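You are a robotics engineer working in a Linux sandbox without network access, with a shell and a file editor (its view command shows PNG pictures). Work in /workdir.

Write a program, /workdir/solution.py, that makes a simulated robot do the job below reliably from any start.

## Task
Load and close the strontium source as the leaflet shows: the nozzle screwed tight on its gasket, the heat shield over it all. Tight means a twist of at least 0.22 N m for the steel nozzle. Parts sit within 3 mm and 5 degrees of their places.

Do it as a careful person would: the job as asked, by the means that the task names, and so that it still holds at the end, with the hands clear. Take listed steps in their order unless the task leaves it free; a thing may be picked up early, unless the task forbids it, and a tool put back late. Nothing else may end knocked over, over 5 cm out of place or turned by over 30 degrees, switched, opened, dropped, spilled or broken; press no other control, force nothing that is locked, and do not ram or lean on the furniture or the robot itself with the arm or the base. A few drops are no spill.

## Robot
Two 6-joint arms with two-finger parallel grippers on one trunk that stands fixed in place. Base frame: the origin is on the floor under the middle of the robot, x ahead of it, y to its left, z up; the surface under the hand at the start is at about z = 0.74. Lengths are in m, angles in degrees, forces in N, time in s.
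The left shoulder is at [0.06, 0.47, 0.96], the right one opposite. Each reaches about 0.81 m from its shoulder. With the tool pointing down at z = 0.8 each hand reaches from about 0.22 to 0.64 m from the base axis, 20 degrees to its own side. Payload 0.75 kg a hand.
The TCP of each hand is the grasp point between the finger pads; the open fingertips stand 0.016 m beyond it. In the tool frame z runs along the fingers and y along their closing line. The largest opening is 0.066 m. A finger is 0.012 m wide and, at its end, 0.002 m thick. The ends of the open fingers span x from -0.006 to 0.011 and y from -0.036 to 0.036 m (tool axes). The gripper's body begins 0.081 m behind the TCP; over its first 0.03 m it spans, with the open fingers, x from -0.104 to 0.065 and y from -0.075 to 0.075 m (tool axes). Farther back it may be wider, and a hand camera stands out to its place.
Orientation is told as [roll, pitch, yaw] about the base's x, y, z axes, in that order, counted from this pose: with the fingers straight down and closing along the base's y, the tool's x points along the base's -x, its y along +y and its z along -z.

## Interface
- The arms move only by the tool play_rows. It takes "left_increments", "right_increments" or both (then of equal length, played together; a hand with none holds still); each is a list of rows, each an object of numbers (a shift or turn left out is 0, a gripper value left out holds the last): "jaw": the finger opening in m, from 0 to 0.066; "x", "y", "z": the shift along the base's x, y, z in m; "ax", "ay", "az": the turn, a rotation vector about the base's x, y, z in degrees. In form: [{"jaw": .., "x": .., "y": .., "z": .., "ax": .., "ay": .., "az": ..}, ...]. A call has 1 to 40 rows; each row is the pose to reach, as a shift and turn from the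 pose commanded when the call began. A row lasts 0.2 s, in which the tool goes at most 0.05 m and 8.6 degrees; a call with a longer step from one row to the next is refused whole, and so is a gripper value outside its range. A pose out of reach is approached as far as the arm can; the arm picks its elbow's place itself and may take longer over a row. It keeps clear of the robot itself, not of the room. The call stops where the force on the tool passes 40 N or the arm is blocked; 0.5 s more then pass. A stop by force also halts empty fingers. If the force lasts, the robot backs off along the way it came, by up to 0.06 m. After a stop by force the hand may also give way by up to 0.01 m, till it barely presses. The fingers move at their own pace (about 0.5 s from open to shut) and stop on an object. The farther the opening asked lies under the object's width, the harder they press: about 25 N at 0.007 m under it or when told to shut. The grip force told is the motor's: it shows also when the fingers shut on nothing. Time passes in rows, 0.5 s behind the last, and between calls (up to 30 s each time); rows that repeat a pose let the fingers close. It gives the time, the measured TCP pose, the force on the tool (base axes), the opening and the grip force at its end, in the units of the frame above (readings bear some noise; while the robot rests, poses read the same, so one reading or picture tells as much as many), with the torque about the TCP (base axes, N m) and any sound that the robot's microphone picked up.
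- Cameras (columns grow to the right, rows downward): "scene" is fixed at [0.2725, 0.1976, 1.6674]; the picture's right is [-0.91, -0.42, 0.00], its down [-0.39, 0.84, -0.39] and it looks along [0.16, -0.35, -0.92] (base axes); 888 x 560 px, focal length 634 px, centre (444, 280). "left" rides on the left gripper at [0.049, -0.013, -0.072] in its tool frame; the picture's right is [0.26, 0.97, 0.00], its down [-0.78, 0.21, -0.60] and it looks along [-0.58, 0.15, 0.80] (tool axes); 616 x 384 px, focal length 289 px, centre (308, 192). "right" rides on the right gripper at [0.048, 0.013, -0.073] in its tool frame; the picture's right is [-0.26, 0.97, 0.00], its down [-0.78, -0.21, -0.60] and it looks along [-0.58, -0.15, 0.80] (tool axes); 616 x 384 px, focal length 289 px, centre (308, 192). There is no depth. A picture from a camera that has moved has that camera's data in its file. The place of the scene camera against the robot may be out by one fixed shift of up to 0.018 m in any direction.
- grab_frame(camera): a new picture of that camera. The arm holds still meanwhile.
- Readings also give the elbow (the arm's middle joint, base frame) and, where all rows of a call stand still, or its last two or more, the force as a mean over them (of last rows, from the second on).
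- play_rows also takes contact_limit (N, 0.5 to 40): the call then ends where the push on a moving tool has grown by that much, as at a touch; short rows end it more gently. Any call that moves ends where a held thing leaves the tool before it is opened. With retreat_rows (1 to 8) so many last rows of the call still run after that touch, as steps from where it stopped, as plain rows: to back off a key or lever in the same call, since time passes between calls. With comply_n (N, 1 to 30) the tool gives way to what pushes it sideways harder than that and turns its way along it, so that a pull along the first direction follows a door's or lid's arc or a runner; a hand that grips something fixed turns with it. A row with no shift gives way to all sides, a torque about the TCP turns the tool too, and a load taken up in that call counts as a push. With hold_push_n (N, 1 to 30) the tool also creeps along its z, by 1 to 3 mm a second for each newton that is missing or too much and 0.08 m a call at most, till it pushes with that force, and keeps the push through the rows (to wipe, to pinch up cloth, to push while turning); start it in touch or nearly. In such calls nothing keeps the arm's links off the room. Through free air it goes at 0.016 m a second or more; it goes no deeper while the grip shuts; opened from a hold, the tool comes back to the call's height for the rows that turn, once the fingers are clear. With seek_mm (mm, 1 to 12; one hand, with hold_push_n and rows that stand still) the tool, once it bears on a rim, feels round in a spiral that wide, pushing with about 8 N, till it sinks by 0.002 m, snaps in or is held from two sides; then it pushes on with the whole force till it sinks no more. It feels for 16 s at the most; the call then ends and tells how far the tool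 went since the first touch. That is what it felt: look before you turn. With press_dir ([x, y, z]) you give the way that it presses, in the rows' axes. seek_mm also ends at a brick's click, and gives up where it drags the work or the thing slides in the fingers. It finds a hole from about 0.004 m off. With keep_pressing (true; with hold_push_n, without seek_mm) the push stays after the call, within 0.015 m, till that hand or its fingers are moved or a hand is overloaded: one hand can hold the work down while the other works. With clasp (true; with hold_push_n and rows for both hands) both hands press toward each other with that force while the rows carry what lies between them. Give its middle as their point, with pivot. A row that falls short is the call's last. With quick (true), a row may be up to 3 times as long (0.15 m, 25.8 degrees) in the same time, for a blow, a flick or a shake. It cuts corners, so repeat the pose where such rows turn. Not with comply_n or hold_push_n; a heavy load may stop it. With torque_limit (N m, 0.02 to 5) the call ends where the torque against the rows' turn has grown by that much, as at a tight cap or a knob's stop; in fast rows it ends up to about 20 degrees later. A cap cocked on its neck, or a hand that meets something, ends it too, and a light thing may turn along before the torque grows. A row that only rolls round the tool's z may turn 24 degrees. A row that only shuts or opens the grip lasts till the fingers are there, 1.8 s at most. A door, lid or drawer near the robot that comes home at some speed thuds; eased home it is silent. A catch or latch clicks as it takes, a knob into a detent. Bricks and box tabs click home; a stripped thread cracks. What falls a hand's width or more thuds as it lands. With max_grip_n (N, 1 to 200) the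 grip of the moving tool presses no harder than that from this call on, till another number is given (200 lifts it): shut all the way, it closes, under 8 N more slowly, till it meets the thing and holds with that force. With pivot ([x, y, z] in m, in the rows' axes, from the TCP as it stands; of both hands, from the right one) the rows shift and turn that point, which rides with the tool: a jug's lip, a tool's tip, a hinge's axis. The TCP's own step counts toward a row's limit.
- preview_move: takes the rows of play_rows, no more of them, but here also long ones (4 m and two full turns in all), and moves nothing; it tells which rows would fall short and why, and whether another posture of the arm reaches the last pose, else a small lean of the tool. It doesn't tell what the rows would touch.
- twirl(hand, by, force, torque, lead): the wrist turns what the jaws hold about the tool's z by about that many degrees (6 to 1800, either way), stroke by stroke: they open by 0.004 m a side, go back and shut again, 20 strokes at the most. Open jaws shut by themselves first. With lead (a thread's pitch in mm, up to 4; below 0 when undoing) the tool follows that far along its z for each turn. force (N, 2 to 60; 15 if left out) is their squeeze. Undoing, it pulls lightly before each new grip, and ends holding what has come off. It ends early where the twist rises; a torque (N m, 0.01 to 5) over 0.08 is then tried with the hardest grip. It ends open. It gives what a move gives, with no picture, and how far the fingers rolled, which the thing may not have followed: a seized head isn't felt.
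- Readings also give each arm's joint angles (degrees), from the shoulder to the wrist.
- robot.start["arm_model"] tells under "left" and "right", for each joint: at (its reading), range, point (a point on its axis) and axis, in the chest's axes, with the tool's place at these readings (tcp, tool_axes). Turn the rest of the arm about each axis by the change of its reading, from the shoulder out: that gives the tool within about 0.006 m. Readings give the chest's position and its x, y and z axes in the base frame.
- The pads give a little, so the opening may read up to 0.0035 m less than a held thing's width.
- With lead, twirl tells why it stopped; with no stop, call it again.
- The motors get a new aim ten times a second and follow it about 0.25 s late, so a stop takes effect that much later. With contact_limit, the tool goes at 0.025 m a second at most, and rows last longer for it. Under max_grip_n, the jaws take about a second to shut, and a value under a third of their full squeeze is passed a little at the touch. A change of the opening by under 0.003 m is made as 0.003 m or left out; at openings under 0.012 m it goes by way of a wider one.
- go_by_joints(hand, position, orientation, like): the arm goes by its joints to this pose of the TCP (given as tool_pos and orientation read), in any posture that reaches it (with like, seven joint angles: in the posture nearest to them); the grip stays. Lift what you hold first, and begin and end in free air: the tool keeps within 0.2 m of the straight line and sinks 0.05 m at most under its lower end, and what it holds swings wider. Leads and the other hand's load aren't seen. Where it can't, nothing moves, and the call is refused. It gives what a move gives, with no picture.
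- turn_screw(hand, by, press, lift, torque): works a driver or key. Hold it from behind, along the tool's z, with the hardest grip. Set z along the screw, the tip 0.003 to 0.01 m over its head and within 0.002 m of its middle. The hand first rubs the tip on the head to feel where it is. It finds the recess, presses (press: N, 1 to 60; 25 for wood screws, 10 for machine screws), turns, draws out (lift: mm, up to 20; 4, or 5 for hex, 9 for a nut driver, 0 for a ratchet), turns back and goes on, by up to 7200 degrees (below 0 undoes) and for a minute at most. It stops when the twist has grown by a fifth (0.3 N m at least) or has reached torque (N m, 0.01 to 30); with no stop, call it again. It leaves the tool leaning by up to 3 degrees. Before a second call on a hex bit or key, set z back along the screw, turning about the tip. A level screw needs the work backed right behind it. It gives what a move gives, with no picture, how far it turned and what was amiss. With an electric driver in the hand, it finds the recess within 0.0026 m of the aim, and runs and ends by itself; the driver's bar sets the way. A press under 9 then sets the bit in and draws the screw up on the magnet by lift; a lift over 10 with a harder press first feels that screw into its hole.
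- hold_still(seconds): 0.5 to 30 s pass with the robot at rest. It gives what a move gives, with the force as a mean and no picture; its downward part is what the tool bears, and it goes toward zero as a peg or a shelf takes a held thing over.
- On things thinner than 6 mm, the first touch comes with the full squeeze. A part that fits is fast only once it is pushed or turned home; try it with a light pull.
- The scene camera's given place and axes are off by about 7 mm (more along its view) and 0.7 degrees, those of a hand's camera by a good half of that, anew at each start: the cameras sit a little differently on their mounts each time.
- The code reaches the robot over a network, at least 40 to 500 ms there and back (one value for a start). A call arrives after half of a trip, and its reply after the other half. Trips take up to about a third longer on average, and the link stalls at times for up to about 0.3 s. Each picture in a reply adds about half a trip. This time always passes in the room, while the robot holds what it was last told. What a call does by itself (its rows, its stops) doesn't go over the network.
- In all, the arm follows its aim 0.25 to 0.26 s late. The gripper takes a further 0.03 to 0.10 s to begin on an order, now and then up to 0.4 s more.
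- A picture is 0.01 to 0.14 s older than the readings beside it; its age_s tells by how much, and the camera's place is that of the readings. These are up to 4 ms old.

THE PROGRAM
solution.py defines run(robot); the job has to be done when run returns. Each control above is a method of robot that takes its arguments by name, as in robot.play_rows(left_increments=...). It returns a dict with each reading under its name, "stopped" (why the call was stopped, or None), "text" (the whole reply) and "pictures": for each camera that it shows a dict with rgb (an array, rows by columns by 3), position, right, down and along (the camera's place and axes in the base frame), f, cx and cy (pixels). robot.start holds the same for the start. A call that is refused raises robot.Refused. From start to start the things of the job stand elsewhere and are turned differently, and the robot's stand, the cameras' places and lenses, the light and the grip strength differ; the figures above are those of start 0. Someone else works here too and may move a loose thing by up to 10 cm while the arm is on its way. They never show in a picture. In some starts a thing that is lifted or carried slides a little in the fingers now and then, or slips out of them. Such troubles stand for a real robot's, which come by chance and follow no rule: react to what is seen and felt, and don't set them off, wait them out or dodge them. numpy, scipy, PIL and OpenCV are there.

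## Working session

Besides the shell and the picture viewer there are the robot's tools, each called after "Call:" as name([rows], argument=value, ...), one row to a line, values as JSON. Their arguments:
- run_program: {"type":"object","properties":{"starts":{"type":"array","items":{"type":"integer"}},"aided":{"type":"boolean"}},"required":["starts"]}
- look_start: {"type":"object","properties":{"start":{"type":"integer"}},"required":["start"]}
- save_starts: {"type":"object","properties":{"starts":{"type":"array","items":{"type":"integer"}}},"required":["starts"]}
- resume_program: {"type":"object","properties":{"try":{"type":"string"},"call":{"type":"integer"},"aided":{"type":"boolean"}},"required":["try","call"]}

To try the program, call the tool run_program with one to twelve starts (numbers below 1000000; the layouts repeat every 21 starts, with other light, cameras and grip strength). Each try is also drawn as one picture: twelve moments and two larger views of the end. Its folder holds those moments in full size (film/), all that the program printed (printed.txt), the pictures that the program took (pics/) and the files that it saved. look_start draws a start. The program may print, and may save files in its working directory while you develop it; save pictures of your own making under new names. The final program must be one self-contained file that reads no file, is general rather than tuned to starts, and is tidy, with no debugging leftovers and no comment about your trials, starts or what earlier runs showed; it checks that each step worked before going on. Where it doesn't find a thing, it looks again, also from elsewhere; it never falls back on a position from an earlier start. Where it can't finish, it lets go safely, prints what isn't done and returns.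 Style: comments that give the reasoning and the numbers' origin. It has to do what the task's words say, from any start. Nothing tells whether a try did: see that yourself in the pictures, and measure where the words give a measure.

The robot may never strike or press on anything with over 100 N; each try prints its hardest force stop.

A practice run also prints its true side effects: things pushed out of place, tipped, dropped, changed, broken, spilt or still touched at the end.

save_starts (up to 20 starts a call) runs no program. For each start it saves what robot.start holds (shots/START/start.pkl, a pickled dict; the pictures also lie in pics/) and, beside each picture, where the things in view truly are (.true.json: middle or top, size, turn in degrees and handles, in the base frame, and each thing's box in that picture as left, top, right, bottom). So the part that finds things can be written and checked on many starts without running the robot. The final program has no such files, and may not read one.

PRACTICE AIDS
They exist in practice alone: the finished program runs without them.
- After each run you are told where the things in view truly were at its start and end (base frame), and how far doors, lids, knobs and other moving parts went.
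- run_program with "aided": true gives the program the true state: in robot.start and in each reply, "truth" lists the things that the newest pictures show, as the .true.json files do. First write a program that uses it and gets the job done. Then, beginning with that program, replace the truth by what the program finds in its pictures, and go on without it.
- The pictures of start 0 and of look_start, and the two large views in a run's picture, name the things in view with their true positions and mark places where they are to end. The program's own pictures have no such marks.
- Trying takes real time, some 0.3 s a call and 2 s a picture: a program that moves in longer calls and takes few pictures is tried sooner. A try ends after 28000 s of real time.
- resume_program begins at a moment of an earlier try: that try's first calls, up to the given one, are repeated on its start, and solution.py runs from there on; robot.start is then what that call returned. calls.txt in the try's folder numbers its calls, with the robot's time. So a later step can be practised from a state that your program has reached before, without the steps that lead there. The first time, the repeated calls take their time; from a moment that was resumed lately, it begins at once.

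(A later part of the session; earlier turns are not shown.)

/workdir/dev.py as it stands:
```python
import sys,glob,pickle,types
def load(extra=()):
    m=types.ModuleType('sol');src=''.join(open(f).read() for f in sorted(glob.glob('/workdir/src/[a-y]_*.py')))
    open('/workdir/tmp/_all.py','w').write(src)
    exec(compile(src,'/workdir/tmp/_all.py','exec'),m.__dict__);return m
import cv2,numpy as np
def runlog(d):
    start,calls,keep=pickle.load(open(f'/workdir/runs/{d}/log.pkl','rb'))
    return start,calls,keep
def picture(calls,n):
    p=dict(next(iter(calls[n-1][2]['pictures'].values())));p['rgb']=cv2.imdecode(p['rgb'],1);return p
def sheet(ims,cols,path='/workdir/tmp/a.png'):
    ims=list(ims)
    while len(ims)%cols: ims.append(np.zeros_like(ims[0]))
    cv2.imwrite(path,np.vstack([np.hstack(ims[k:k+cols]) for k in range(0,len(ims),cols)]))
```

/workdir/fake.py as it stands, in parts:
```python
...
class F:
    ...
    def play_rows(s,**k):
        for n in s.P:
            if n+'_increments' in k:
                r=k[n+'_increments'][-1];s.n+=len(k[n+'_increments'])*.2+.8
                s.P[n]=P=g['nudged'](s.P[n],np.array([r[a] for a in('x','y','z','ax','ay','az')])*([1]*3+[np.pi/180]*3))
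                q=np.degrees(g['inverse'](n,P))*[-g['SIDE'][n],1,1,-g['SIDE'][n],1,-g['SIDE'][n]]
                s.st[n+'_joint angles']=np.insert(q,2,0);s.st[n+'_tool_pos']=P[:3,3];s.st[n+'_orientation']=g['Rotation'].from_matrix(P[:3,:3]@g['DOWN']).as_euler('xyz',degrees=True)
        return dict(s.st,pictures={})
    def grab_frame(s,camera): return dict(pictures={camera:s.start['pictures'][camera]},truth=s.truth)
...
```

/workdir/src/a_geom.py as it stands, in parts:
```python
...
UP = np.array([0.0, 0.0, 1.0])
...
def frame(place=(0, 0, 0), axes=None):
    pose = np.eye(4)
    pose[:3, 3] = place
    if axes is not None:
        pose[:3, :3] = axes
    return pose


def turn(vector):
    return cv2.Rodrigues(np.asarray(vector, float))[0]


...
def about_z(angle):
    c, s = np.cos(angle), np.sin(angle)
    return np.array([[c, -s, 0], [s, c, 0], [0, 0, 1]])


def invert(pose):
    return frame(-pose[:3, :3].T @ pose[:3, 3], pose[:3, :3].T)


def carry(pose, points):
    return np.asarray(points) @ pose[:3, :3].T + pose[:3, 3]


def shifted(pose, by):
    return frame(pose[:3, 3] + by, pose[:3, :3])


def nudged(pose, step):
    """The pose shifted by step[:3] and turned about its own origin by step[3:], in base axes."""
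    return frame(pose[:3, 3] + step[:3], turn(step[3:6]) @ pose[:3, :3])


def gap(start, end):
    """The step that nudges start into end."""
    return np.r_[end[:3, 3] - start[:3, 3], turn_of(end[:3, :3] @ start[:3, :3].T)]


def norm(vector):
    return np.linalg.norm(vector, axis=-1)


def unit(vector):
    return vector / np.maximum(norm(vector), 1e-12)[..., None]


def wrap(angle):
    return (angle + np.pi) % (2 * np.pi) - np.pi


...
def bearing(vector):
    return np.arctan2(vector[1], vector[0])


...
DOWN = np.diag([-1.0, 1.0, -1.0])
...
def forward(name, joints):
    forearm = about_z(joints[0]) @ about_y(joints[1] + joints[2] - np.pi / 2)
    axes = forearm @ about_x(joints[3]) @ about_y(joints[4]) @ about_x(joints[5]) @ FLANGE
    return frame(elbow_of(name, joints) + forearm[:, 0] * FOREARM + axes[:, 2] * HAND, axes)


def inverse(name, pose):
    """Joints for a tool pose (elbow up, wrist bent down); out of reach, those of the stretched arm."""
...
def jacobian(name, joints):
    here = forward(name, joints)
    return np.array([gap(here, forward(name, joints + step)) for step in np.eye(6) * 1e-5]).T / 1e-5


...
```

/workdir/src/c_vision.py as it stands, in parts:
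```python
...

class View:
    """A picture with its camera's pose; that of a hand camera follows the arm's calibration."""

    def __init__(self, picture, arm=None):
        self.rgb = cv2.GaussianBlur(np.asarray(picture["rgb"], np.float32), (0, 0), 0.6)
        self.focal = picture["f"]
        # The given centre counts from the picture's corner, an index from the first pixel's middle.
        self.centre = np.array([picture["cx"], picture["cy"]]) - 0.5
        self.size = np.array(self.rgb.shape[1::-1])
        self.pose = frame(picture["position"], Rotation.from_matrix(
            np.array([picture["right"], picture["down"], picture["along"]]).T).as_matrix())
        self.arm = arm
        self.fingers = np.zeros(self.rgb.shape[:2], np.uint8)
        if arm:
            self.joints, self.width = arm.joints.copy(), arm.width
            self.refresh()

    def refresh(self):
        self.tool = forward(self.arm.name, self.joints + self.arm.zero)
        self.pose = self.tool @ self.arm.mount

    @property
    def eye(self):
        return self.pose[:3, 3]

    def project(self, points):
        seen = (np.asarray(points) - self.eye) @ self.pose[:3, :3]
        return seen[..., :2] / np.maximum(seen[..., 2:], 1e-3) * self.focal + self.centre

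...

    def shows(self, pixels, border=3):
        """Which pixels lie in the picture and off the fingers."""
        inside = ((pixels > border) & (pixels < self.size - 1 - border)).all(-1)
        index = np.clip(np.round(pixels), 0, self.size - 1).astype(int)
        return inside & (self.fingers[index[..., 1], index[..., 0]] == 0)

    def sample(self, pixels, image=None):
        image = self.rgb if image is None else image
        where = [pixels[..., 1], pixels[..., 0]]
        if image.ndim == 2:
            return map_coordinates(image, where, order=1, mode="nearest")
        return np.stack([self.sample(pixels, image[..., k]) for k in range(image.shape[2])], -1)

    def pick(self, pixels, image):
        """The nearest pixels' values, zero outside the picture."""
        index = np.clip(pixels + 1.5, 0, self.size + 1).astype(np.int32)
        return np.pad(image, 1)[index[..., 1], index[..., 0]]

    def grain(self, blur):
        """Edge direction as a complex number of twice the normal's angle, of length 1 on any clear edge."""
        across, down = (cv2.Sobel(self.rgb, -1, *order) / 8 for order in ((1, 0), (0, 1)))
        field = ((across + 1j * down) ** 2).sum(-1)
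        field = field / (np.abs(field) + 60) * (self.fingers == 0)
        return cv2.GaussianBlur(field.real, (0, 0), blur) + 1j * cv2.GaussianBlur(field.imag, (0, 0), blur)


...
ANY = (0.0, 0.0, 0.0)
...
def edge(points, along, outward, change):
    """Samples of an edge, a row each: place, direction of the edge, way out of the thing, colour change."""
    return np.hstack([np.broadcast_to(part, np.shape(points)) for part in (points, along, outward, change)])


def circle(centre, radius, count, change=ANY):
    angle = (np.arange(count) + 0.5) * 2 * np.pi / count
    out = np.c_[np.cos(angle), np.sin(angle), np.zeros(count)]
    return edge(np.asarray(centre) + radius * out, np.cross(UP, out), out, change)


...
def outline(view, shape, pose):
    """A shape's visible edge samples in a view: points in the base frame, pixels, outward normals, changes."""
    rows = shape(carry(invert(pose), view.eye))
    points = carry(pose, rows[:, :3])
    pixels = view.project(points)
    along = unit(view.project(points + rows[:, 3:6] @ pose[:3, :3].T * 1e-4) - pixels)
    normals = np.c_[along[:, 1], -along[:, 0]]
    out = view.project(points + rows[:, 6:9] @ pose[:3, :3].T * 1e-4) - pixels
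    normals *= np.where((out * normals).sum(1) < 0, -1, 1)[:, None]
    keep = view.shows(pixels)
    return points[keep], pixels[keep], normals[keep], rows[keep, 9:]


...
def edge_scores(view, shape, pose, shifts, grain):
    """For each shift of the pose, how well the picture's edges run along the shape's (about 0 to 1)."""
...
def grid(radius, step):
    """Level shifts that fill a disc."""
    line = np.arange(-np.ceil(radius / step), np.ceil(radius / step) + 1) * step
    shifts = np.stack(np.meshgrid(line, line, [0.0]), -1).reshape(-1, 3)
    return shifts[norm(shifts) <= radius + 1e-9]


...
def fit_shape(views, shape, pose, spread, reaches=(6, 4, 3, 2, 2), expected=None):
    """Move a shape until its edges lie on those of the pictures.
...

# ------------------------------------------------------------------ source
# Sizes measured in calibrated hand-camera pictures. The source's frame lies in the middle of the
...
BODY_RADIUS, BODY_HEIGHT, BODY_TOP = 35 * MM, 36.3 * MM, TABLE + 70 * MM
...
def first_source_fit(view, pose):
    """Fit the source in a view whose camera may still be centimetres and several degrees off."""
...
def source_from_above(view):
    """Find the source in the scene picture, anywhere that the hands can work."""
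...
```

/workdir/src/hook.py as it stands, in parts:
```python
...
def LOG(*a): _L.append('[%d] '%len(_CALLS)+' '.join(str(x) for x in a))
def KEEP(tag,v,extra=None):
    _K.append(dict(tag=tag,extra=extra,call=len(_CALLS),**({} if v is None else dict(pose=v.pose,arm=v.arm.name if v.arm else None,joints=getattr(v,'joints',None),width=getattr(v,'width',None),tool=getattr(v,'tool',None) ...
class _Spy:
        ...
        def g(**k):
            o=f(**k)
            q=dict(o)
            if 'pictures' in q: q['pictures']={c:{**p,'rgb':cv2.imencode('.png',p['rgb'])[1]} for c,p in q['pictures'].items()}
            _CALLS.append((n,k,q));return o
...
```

View /workdir/tmp/a.png

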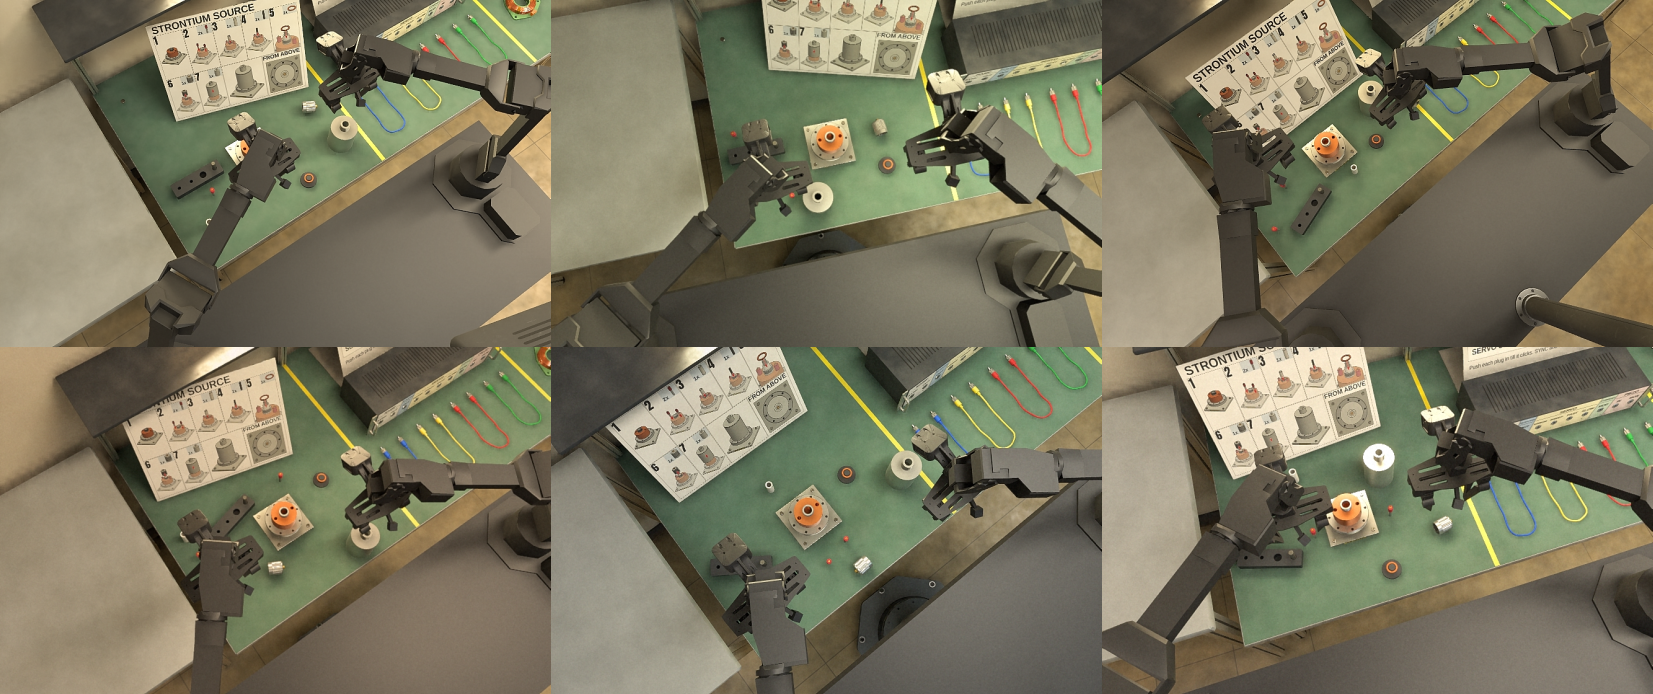

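```bash
cd /workdir && cat > src/b_arm.py <<'E'


# ------------------------------------------------------------------ motion

OPEN = 0.066


class Friction:
    """A Kalman filter for how far each joint's aim must lead the joint to move it.

    Friction holds a joint until its aim leaves a dead band. The state is the shift and turn between the
    commanded pose and this program's idea of it (6), the bands' middles (6) and their half widths (6).
    The starting values are typical ones from stepping the joints to and fro; every move refines them.
    """

    def __init__(self, name):
        self.name = name
        self.state = np.r_[0, 0, 5 * MM, 0, 0, 0, np.array([0, -1.1, -0.2, 0, -0.1, 0]) * DEG,
                           np.array([0.15, 1.3, 0.45, 0.2, 0.25, 0.2]) * DEG]
        self.doubt = np.diag(np.r_[[4 * MM] * 3, [0.8 * DEG] * 3, np.array([0.1, 0.6, 0.5, 0.2, 0.3, 0.1]) * DEG,
                                   np.array([0.1, 0.3, 0.2, 0.15, 0.15, 0.15]) * DEG] ** 2)

    def slope(self, joints, way):
        spin = np.eye(6)
        spin[3:, 3:] = forward(self.name, joints)[:3, :3]
        return np.hstack([-np.linalg.solve(jacobian(self.name, joints), spin), np.eye(6), np.diag(way)])

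    def lead(self, joints, way):
        """The lead at which the joints go this way (+1 or -1 each)."""
        return self.slope(joints, way) @ self.state

    def unsettle(self, amount):
        """Sag and friction change with posture and load; amount 1 stands for a wholly new posture."""
        drift = np.r_[np.zeros(6), 0.15, 0.7, 0.7, 0.2, 0.35, 0.15, 0.04, 0.2, 0.12, 0.05, 0.06, 0.04] * DEG
        self.doubt += np.diag(drift ** 2) * min(amount, 1)

    def lose_aim(self):
        self.state[:6] = 0
        self.doubt[:6], self.doubt[:, :6] = 0, 0
        self.doubt[:6, :6] = np.diag([8 * MM] * 3 + [1.5 * DEG] * 3) ** 2

    def learn(self, joints, way, lead, noise):
        """Joints that have just moved freely rest at the edge of their bands."""
        moved = way != 0
        slope = self.slope(joints, way)[moved]
        gain = self.doubt @ slope.T @ np.linalg.inv(slope @ self.doubt @ slope.T + np.diag(noise[moved] ** 2))
        self.state += gain @ (lead[moved] - slope @ self.state)
        self.doubt -= gain @ slope @ self.doubt


class Arm:
    """One arm: its readings, its calibration and moves that allow for the joints' friction."""

    def __init__(self, robot, name):
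        self.robot, self.name = robot, name
        self.zero = np.zeros(6)                  # true joint angle minus its reading
        self.friction = Friction(name)
        self.take(robot.start)
        self.aim = forward(name, self.joints)    # the pose last commanded, which rows count from
        self.jaw = self.width
        self.given_mount = invert(self.aim) @ View(robot.start["pictures"][name]).pose
        self.mount = self.given_mount            # the camera in the tool frame

    def take(self, reply):
        """Keep this arm's readings. The joints are worked out from the tool's pose, which has more digits."""
        name = self.name
        axes = Rotation.from_euler("xyz", reply[name + "_orientation"], degrees=True).as_matrix() @ DOWN
        self.joints = inverse(name, frame(reply[name + "_tool_pos"], axes))
        self.force = np.array(reply[name + "_wrist_force"])
        self.torque = np.array(reply[name + "_wrist_torque"])
        self.width = reply[name + "_width"]
        self.squeeze = reply[name + "_finger_force"]
        self.reply = reply

    @property
    def pose(self):
        """Where the tool truly is."""
        return self.pose_at(self.joints)

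    @property
    def lead(self):
        """How far each joint's aim is ahead of its reading."""
        return wrap(inverse(self.name, self.aim) - self.joints)

    def pose_at(self, joints):
        return forward(self.name, joints + self.zero)

    def joints_for(self, pose):
        return inverse(self.name, pose) - self.zero

    def play(self, aims, jaw=None, **options):
        """Command these joint aims, a row each; steps too long for a row are cut up. Tells why it stopped."""
        poses, last = [], inverse(self.name, self.aim)
        for aim in aims:
            count = 1
            while True:
                part = [forward(self.name, last + (aim - last) * (k + 1) / count) for k in range(count)]
                steps = np.array([gap(a, b) for a, b in zip([poses[-1] if poses else self.aim] + part, part)])
                if norm(steps[:, :3]).max() < 0.048 and norm(steps[:, 3:]).max() < 8.3 * DEG:
                    break
                count += 1
            poses += part
            last = aim
        if jaw is not None:
            self.jaw = float(np.clip(jaw, 0, OPEN))
        while poses:
            # A call takes 40 rows, and its rotation vectors must stay well under half a turn.
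            steps = [gap(self.aim, pose) for pose in poses[:40]]
            count = next((k for k, step in enumerate(steps) if norm(step[3:]) > 150 * DEG), len(steps))
            rows = [dict(zip(("x", "y", "z", "ax", "ay", "az"), np.r_[step[:3], step[3:] / DEG].tolist()))
                    for step in steps[:count]]
            if jaw is not None:
                rows[0]["jaw"] = self.jaw
            self.take(self.robot.play_rows(**{self.name + "_increments": rows}, **options))
            if self.reply["stopped"]:
                self.aim = forward(self.name, self.joints)
                self.friction.lose_aim()
                return self.reply["stopped"]
            self.aim, poses = poses[count - 1], poses[count:]
        return None

    def follow(self, path, jaw=None, free=True, rest=1, **options):
        """Move through these joint readings. Each joint's aim leads it by its dead band, in the way it goes."""
        start, lead = self.joints, self.lead
        aims, anchor, way, run = [], start.copy(), np.zeros(6), np.zeros(6)
        for joints in path:
            step = np.where(np.abs(joints - anchor) > 0.02 * DEG, joints - anchor, 0)
            run = np.where(step * way < 0, 0, run) + np.abs(step)
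            way, anchor = np.where(step != 0, np.sign(step), way), anchor + step
            before, lead = lead, np.where(way != 0, self.friction.lead(joints, way), lead)
            if not aims and len(path) > 1 and np.abs(lead - before).max() > 0.5 * DEG:
                aims.append(start + lead)        # cross the bands first, so that all joints set off together
            aims.append(joints + lead)
        stopped = self.play(aims + aims[-1:] * rest, jaw, **options)
        self.friction.unsettle(np.abs(self.joints - start).max() / (40 * DEG))
        if free and not stopped:
            went = ((self.joints - start) * way > 0.1 * DEG) | (run > 1.5 * DEG)
            speed = np.abs(path[-1] - (path[-2] if len(path) > 1 else start))
            self.friction.learn(self.joints, way * went, self.lead, 0.04 * DEG + 0.03 * speed)
        return stopped

    def line(self, pose, step=0.02):
        """Joint readings along the straight way from here to a pose."""
        start = self.pose
        way = gap(start, pose)
        count = int(max(1, np.ceil(norm(way[:3]) / step), np.ceil(norm(way[3:]) / (6 * DEG))))
        return [self.joints_for(nudged(start, way * (k + 1) / count)) for k in range(count)]

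    def move(self, pose, step=0.02, **options):
        return self.follow(self.line(pose, step), **options)

    def settle(self, pose, point=(0, 0, 0), within=0.3 * MM, tries=5):
        """Bring a point of the tool to where this pose has it. Height and turn may stay a little off."""
        goal = carry(pose, point)
        for _ in range(tries):
            place = carry(self.pose, point)
            miss = np.r_[goal - place, gap(self.pose, pose)[3:]]
            LOG('      settle', (miss / ([MM] * 3 + [DEG] * 3)).round(2))
            if norm(miss[:2]) < within and abs(miss[2]) < 3 * within and norm(miss[3:]) < 1.0 * DEG:
                return
            slope = jacobian(self.name, self.joints + self.zero)
            slope[:3] += np.cross(slope[3:].T, place - self.pose[:3, 3]).T
            weight = 1 / np.array([0.1 * MM, 0.1 * MM, 0.3 * MM] + [0.3 * DEG] * 3)
            # The shoulder has by far the widest band, so it is left alone where the others can do the work.
            for used in ([0, 2, 3, 4, 5], range(6)):
                step = np.zeros(6)
                step[used] = np.linalg.lstsq(slope[:, used] * weight[:, None], miss * weight, rcond=None)[0]
                if np.abs((slope @ step - miss) * weight).max() < 2:
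                    break
            self.follow([self.joints + step])

    def set_jaw(self, jaw, rows=3, **options):
        return self.play([inverse(self.name, self.aim)] * rows, jaw, **options)

    def look(self):
        view = View(self.robot.grab_frame(camera=self.name)["pictures"][self.name], self)
        self.joints = view.joints.copy()         # the picture's readings are the newest
        return view
E
python3 - <<'E'
import re
p='/workdir/src/c_vision.py';s=open(p).read()
s=s.replace('''            self.joints, self.width = arm.joints.copy(), arm.width
            self.refresh()

    def refresh(self):
        self.tool = forward(self.arm.name, self.joints + self.arm.zero)
        self.pose = self.tool @ self.arm.mount
''','''            self.joints, self.width = inverse(arm.name, self.pose @ invert(arm.given_mount)), arm.width
            self.refresh()

    def refresh(self):
        """Take over the arm's present calibration, and mask its fingers."""
        self.tool = self.arm.pose_at(self.joints)
        self.pose = self.tool @ self.arm.mount
        self.fingers[:] = 0
        for side in (-1, 1):
            for piece in FINGER_PIECES:
                corners = self.project(carry(self.tool, (piece + [0, self.width / 2, 0]) * [1, side, 1]))
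                cv2.fillConvexPoly(self.fingers, cv2.convexHull(np.round(corners).astype(np.int32)), 1)
        self.fingers = cv2.dilate(self.fingers, np.ones((5, 5), np.uint8))
''')
s=s.replace('''class View:''','''# A finger in the tool frame, with y counted from its inner face; fitted to hand-camera pictures at several
# openings. Its outline there is made of three straight edges (start, direction, length, way out): the ridge
# on the camera's side, the tip and the far edge of the inner face. Two convex pieces cover all of it.
FINGER_EDGES = [((9.6, 2.3, 13.5), (0.2, 0.43, -1), 20, (0.3, 1, 0.3)), ((1, 0, 15.1), (1, 0, 0), 7, (0, 0, 1)),
                ((-1, 0.1, 13.5), (-0.35, 0.1, -1), 34, (-1, 0, 0))]
FINGER_PIECES = [np.array(piece) * MM for piece in (
    [(0, 0, 15.1), (9.3, 0, 15.1), (9.3, 1.9, 15.1), (0, 1.9, 15.1),
     (20, 5, -40), (20, 26, -40), (-20, 5, -40), (-20, 26, -40)],
    [(x, y, z) for x, z in ((16, -18), (25, -21), (29, -28), (29, -40), (0, -40)) for y in (4, 27)])]


class View:''')
s=s.replace('''# ------------------------------------------------------------------ source''','''def finger_shape(width):
    rows = []
    for start, direction, length, outward in FINGER_EDGES:
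        points = (np.array(start) + np.outer(np.linspace(0, length, 4 + length // 2), direction)) * MM + [0, width / 2, 0]
        for mirror in ([1, -1, 1], [1, 1, 1]):
            rows.append(edge(points * mirror, unit(np.multiply(direction, mirror)), np.multiply(outward, mirror), ANY))
    return lambda eye: np.vstack(rows)


def fit_fingers(view, search):
    """Fit the empty fingers in a hand camera's view; the fit's pose is the tool's."""
    bare, shape, pose = copy.copy(view), finger_shape(view.width), view.tool
    bare.fingers = np.zeros_like(view.fingers)
    if search:
        # A camera sits up to 9 mm across its line of sight and 16 mm along it from its given place.
        shifts = np.vstack([grid(10 * MM, 0.8 * MM) + depth * MM * UP for depth in range(-16, 17)]) @ view.pose[:3, :3].T
        pose = shifted(pose, shifts[edge_scores(bare, shape, pose, shifts, bare.grain(1.5)).argmax()])
    return fit_shape([bare], shape, pose, [2 * MM] * 3 + [0.4 * DEG] * 3, (4, 3, 2, 2))


# ------------------------------------------------------------------ source''')
open(p,'w').write(s)
p='/workdir/src/a_geom.py';s=open(p).read();s='import copy\n\n'+s;open(p,'w').write(s)
E
cat > src/d_calib.py <<'E'


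# ------------------------------------------------------------- calibration

# How far the joints may be from their readings (one sigma): the wrist's rolls are off the most.
ZERO_SPREAD = np.array([1.5, 1.0, 1.0, 3.0, 2.0, 4.0]) * DEG
MOUNT_SPREAD = np.array([4 * MM] * 3 + [0.25 * DEG] * 3)


class Calibration:
    """Finds the joints' offsets, the cameras' mounts and the source's pose from views of source and fingers."""

    def __init__(self, arms, source):
        self.arms, self.sights = arms, []
        self.source = source
        self.values = np.r_[source[:3, 3], bearing(source[:3, 0]), np.zeros(24)]

    def add(self, view, fit, fingers=False):
        spin = np.kron(np.eye(2), view.pose[:3, :3].T)
        # The readings' rounding and the joints' creep add about 0.2 mm and 0.08 degrees to each view.
        spread = np.linalg.inv(spin @ fit.information @ spin.T + np.eye(6)) + np.diag([0.2 * MM] * 3 + [0.08 * DEG] * 3) ** 2
        self.sights.append((view.arm, None if fingers else view.joints, invert(view.pose) @ fit.pose,
                            np.linalg.cholesky(np.linalg.inv(spread)).T))

    def unpack(self, values):
        parts = {arm: values[4 + 12 * k:16 + 12 * k] for k, arm in enumerate(self.arms)}
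        return frame(values[:3], about_z(values[3])), parts

    def misses(self, values):
        source, parts = self.unpack(values)
        from_tool = {arm: invert(nudged(arm.given_mount, part[6:])) for arm, part in parts.items()}
        rows = [part / np.r_[ZERO_SPREAD, MOUNT_SPREAD] for part in parts.values()]
        for arm, joints, seen, white in self.sights:
            in_tool = np.eye(4) if joints is None else invert(forward(arm.name, joints + parts[arm][:6])) @ source
            rows.append(white @ gap(seen, from_tool[arm] @ in_tool))
        return np.r_[np.concatenate(rows), (values[2] - BODY_TOP) / (1.5 * MM)]

    def solve(self):
        self.values = least_squares(self.misses, self.values, loss="soft_l1", f_scale=2.0, x_scale="jac",
                                    max_nfev=10).x
        self.source, parts = self.unpack(self.values)
        for arm, part in parts.items():
            arm.zero, arm.mount = part[:6], nudged(arm.given_mount, part[6:])
E
cat >> dev.py <<'E'
class _R: pass
def fakearms(m,start):
    r=_R();r.start=start;return {n:m.Arm(r,n) for n in m.SIDE}
def viewof(m,A,calls,n):
    """view of call n (1-based count as in KEEP)"""
    cam=calls[n-1][1]['camera'];p=picture(calls,n)
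    if cam not in A: return m.View(p)
    A[cam].width=next(o[cam+'_width'] for _,_,o in calls[n-1::-1] if cam+'_width' in o)
    return m.View(p,A[cam])
def overlay(m,v,items,box=None,zoom=2,mask=False,gamma=1.):
    """items: (shape,pose) ; box=(cx,cy,w,h)"""
    im=(np.clip(v.rgb[...,::-1]/255,0,1)**gamma*255).astype(np.uint8)
    if mask: im[(v.fingers>0)&(cv2.erode(v.fingers,np.ones((3,3),np.uint8))==0)]=(255,0,255)
    cx,cy,w,h=box or (im.shape[1]/2,im.shape[0]/2,im.shape[1],im.shape[0]);x0,y0=int(cx-w/2),int(cy-h/2)
    z=cv2.warpAffine(im,np.array([[zoom,0,(.5-x0)*zoom-.5],[0,zoom,(.5-y0)*zoom-.5]],float),(int(w*zoom),int(h*zoom)),flags=cv2.INTER_CUBIC)
    for k,(sh,P) in enumerate(items):
        for p in m.outline(v,sh,P)[1]: cv2.circle(z,tuple(np.round((p+.5-[x0,y0])*zoom-.5).astype(int).tolist()),1,[(255,255,0),(0,255,255),(255,0,255)][k%3],-1)
    return z
E
sed -i 's|    exec(compile(src|    m.LOG=lambda *a:None;m.KEEP=m.LOG\n    exec(compile(src|' dev.py
cat > tmp/recal.py <<'E'
import sys,time; sys.path.insert(0,'/workdir')
from dev import *
m=load();np.set_printoptions(suppress=True,precision=2,linewidth=200)
MM,DEG=m.MM,m.DEG;U=np.array([MM]*3+[DEG]*3);out={}
for d in ('005_start2','005_start11','005_start14','005_start18'):
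    s,c,K=runlog(d);A=fakearms(m,s);S,_=m.source_from_above(viewof(m,A,c,3));cal=m.Calibration(list(A.values()),S)
    for h,a in A.items():
        N=[i+1 for i,x in enumerate(c) if x[0]=='grab_frame' and x[1]['camera']==h][:6];t=time.time()
        for k,n in enumerate(N):
            v=viewof(m,A,c,n);g=m.fit_fingers(v,k==0)
            if g.share>.6: cal.add(v,g,True)
            if k==0: cal.solve();v.refresh()
            f=m.first_source_fit(v,cal.source) if k<3 else m.fit_shape([v],m.source_shape,cal.source,[.005]*3+[2*DEG]*3,(8,6,4,3,2,2))
            e=m.gap(cal.source,f.pose)/U
            if f.share>.6: cal.add(v,f)
            cal.solve();print(d,h,n,'fing %.2f src %.2f'%(g.share,f.share),e)
        print('  ',cal.values[:3]*1e3,a.zero/DEG,m.gap(a.given_mount,a.mount)/U,'rms',np.sqrt(np.mean(cal.misses(cal.values)**2)).round(2),round(time.time()-t,1))
    out[d]=(cal.source,{h:(a.zero,a.mount) for h,a in A.items()})
pickle.dump(out,open('tmp/cal005.pkl','wb'))
s,c,K=runlog('005_start2');A=fakearms(m,s)
for h,a in A.items(): a.zero,a.mount=out['005_start2'][1][h]
sheet([overlay(m,viewof(m,A,c,n),[],zoom=1,mask=True,gamma=.6) for n in (105,109,111,113)],2)
E
python3 tmp/recal.py | grep -v " fing .* src 0.[6-9].*xx" | awk 'NR%7==0 || NR%7==6 || NR%7==1'
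```

```text
005_start2 left 5 fing 0.96 src 0.89 [12.14  5.75  2.9  -0.85 -0.16  4.71]
005_start2 left 15 fing 1.00 src 0.82 [0.3  0.41 0.2  0.05 0.32 0.04]
   [471.93 165.95 809.69] [-0.    0.34  0.    0.02  0.71  4.89] [ 3.56  5.24 -2.96  0.09 -0.25 -0.53] rms 0.63 2.6
005_start2 right 117 fing 0.93 src 0.85 [ 2.04 -3.42  1.52 -0.33  0.06  2.01]
005_start2 right 127 fing 0.88 src 0.83 [ 0.09 -0.35 -0.1   0.3  -0.15  0.05]
   [473.61 168.16 809.29] [ 0.66  0.46  0.02 -0.7  -1.37  2.02] [ 5.9  -0.4  -9.83 -0.12  0.22  0.31] rms 0.66 3.0
005_start11 left 5 fing 0.94 src 0.87 [-11.08  -0.72   7.76  -2.81   0.23  -1.21]
005_start11 left 15 fing 0.86 src 0.82 [-0.03  0.42 -0.15 -0.12  0.12 -0.01]
   [475.91  20.87 810.29] [ 0.    0.78 -0.44  1.99  1.27  0.15] [-3.09  0.5   7.51 -0.16  0.25 -0.11] rms 0.49 2.6
005_start11 right 74 fing 0.89 src 0.92 [-0.37 -7.43  3.32  0.24 -0.46 -3.53]
005_start11 right 84 fing 0.88 src 0.92 [-0.13 -0.33 -0.01  0.08 -0.09  0.04]
   [470.89  16.18 809.52] [ 0.15  0.07  0.57  0.23 -0.3  -2.9 ] [-6.22 -1.38  1.5  -0.29 -0.06  0.09] rms 0.55 3.3
005_start14 left 5 fing 0.90 src 0.88 [-26.09  10.4    6.41  -1.67   1.83   0.54]
005_start14 left 15 fing 0.96 src 0.85 [-0.41  0.2   0.25  0.01  0.16 -0.01]
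   [478.2  -79.44 810.94] [-0.    0.43  0.24  1.76 -0.43  0.87] [ 5.34  2.22 -4.55 -0.28  0.02 -0.36] rms 0.53 2.5
005_start14 right 69 fing 0.89 src 0.89 [-5.52  0.15  4.84  2.52  0.49 -0.54]
005_start14 right 79 fing 0.93 src 0.84 [-0.03 -0.34 -0.15  0.03  0.08  0.11]
   [469.85 -85.9  810.76] [ 0.98  0.36  0.15 -2.33  0.79  0.82] [-3.19  0.77  2.04 -0.17  0.06  0.38] rms 0.64 3.4
005_start18 left 5 fing 0.98 src 0.88 [-24.07 -23.73   6.59  -4.72   1.8   -2.18]
005_start18 left 15 fing 0.93 src 0.84 [-1.42  0.81 -0.34 -0.05  0.14 -0.03]
   [530.79 133.93 811.07] [ 0.    0.33  0.18  5.68  0.7  -4.77] [ 1.26  3.25 -0.11 -0.14  0.17  0.2 ] rms 0.91 2.4
005_start18 right 94 fing 0.93 src 0.94 [ -9.16 -14.12   5.17   4.3    2.86  -5.23]
005_start18 right 104 fing 0.94 src 0.92 [-0.07 -0.71  0.41  0.22 -0.07  0.25]
   [517.3  116.18 809.31] [ 1.27  0.32  0.49 -3.04  0.46 -3.47] [-5.25 -0.26 -3.51  0.37 -0.04  0.36] rms 0.95 2.7
```

View /workdir/tmp/a.png

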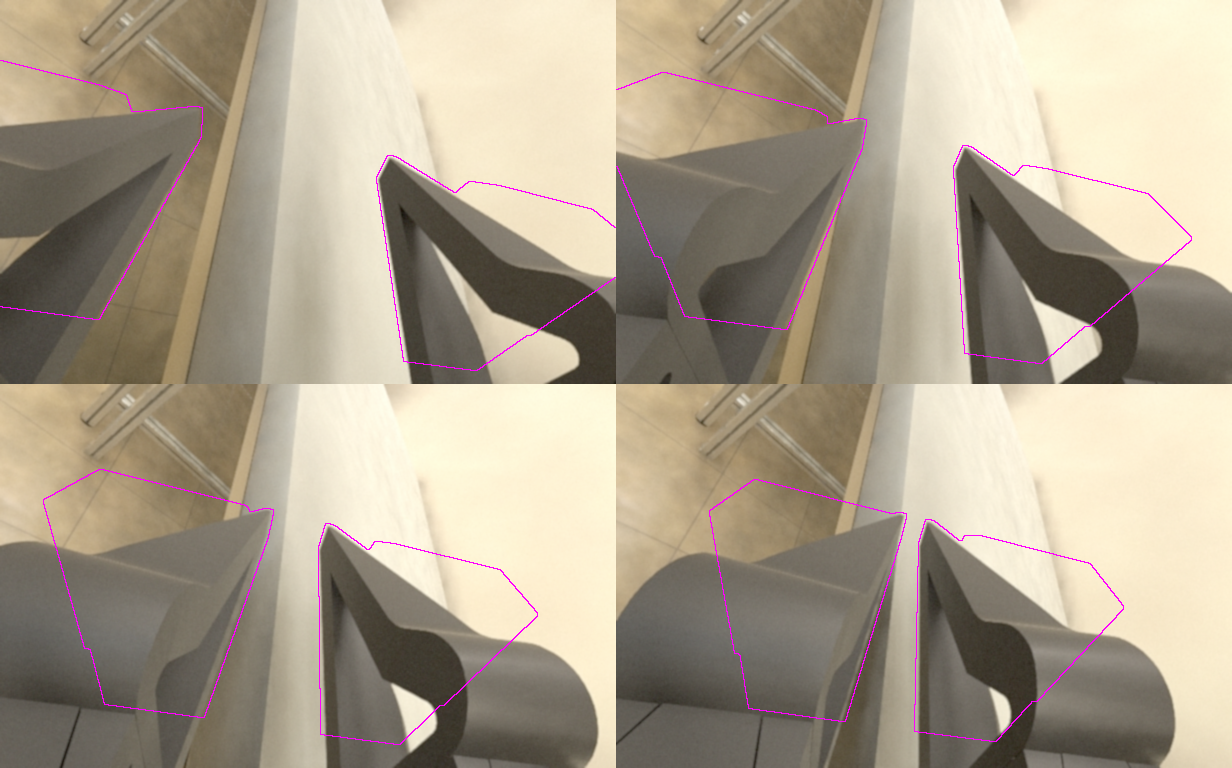

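```bash
cd /workdir && python3 - <<'E'
p='/workdir/src/c_vision.py';s=open(p).read()
a=s.index("     (20, 5, -40)");b=s.index("class View:")
s=s[:a]+'''     (22, 6, -50), (22, 30, -50), (-23, 6, -50), (-23, 30, -50)],
    [(x, y, z) for x, z in ((18, -30), (26, -42), (29, -52), (25, -62), (-25, -62)) for y in (6, 33)])]


'''+s[b:]
a=s.index("        self.fingers[:] = 0");b=s.index("    @property\n    def eye")
s=s[:a]+'''        self.fingers[:] = 0
        for bit, side in ((1, -1), (2, 1)):
            mask = np.zeros_like(self.fingers)
            for piece in FINGER_PIECES:
                corners = self.project(carry(self.tool, (piece + [0, self.width / 2, 0]) * [1, side, 1]))
                cv2.fillConvexPoly(mask, cv2.convexHull(np.round(corners).astype(np.int32)), bit)
            self.fingers |= cv2.dilate(mask, np.ones((5, 5), np.uint8))

'''+s[b:]
a=s.index("    def shows(");b=s.index("    def sample(")
s=s[:a]+'''    def shows(self, points):
        """Which points lie in the picture and not behind a finger."""
        pixels = self.project(points)
        clear = ((pixels > 3) & (pixels < self.size - 4)).all(-1)
        if self.arm:
            covered = self.pick(pixels, self.fingers)
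            across = carry(invert(self.tool), points)[..., 1]
            for bit, side in ((1, -1), (2, 1)):
                outside = np.maximum(side * across, side * self.arm.mount[1, 3]) > self.width / 2
                clear &= ~(outside & (covered & bit > 0))
        return clear

'''+s[b:]
s=s.replace("keep = view.shows(pixels)","keep = view.shows(points)")
open(p,'w').write(s)
E
cat > tmp/close.py <<'E'
import sys,time; sys.path.insert(0,'/workdir')
from dev import *
m=load();np.set_printoptions(suppress=True,precision=2,linewidth=200)
MM,DEG=m.MM,m.DEG;C=pickle.load(open('/workdir/tmp/cal005.pkl','rb'));_c={}
def get(st,n):
    d='005_start%d'%st
    if d not in _c:
        s,c,K=runlog(d);A=fakearms(m,s)
        for h,a in A.items(): a.zero,a.mount=C[d][1][h]
        _c[d]=(s,c,K,A)
    s,c,K,A=_c[d];return viewof(m,A,c,n),next((k['extra'] for k in K if k['call']==n),None)
L=dict(heater=[(2,22),(2,32),(11,22),(11,91),(14,22),(14,86),(14,89),(18,22)],crucible=[(14,32),(11,101)],slug=[(2,61),(11,47),(18,56)],gasket=[(2,79),(14,96),(18,111),(18,114)],nozzle=[(2,89),(18,76),(18,79),(14,122)],shield=[(2,134),(2,137),(11,123),(14,106),(18,121)])
if __name__=='__main__':
    ims=[]
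    for k,l in (('heater',[(14,22),(14,89)]),('crucible',[(14,32),(11,101)]),('slug',[(11,47)]),('gasket',[(18,114)]),('nozzle',[(2,89),(18,76),(18,79),(14,122)])):
        for st,n in l:
            v,t=get(st,n);p=v.project(np.array(t['centre']));ims.append(overlay(m,v,[],(p[0],p[1],110,130),3,True,.8))
    sheet(ims,5)
E
python3 tmp/close.py
```

```text
(no output)
```

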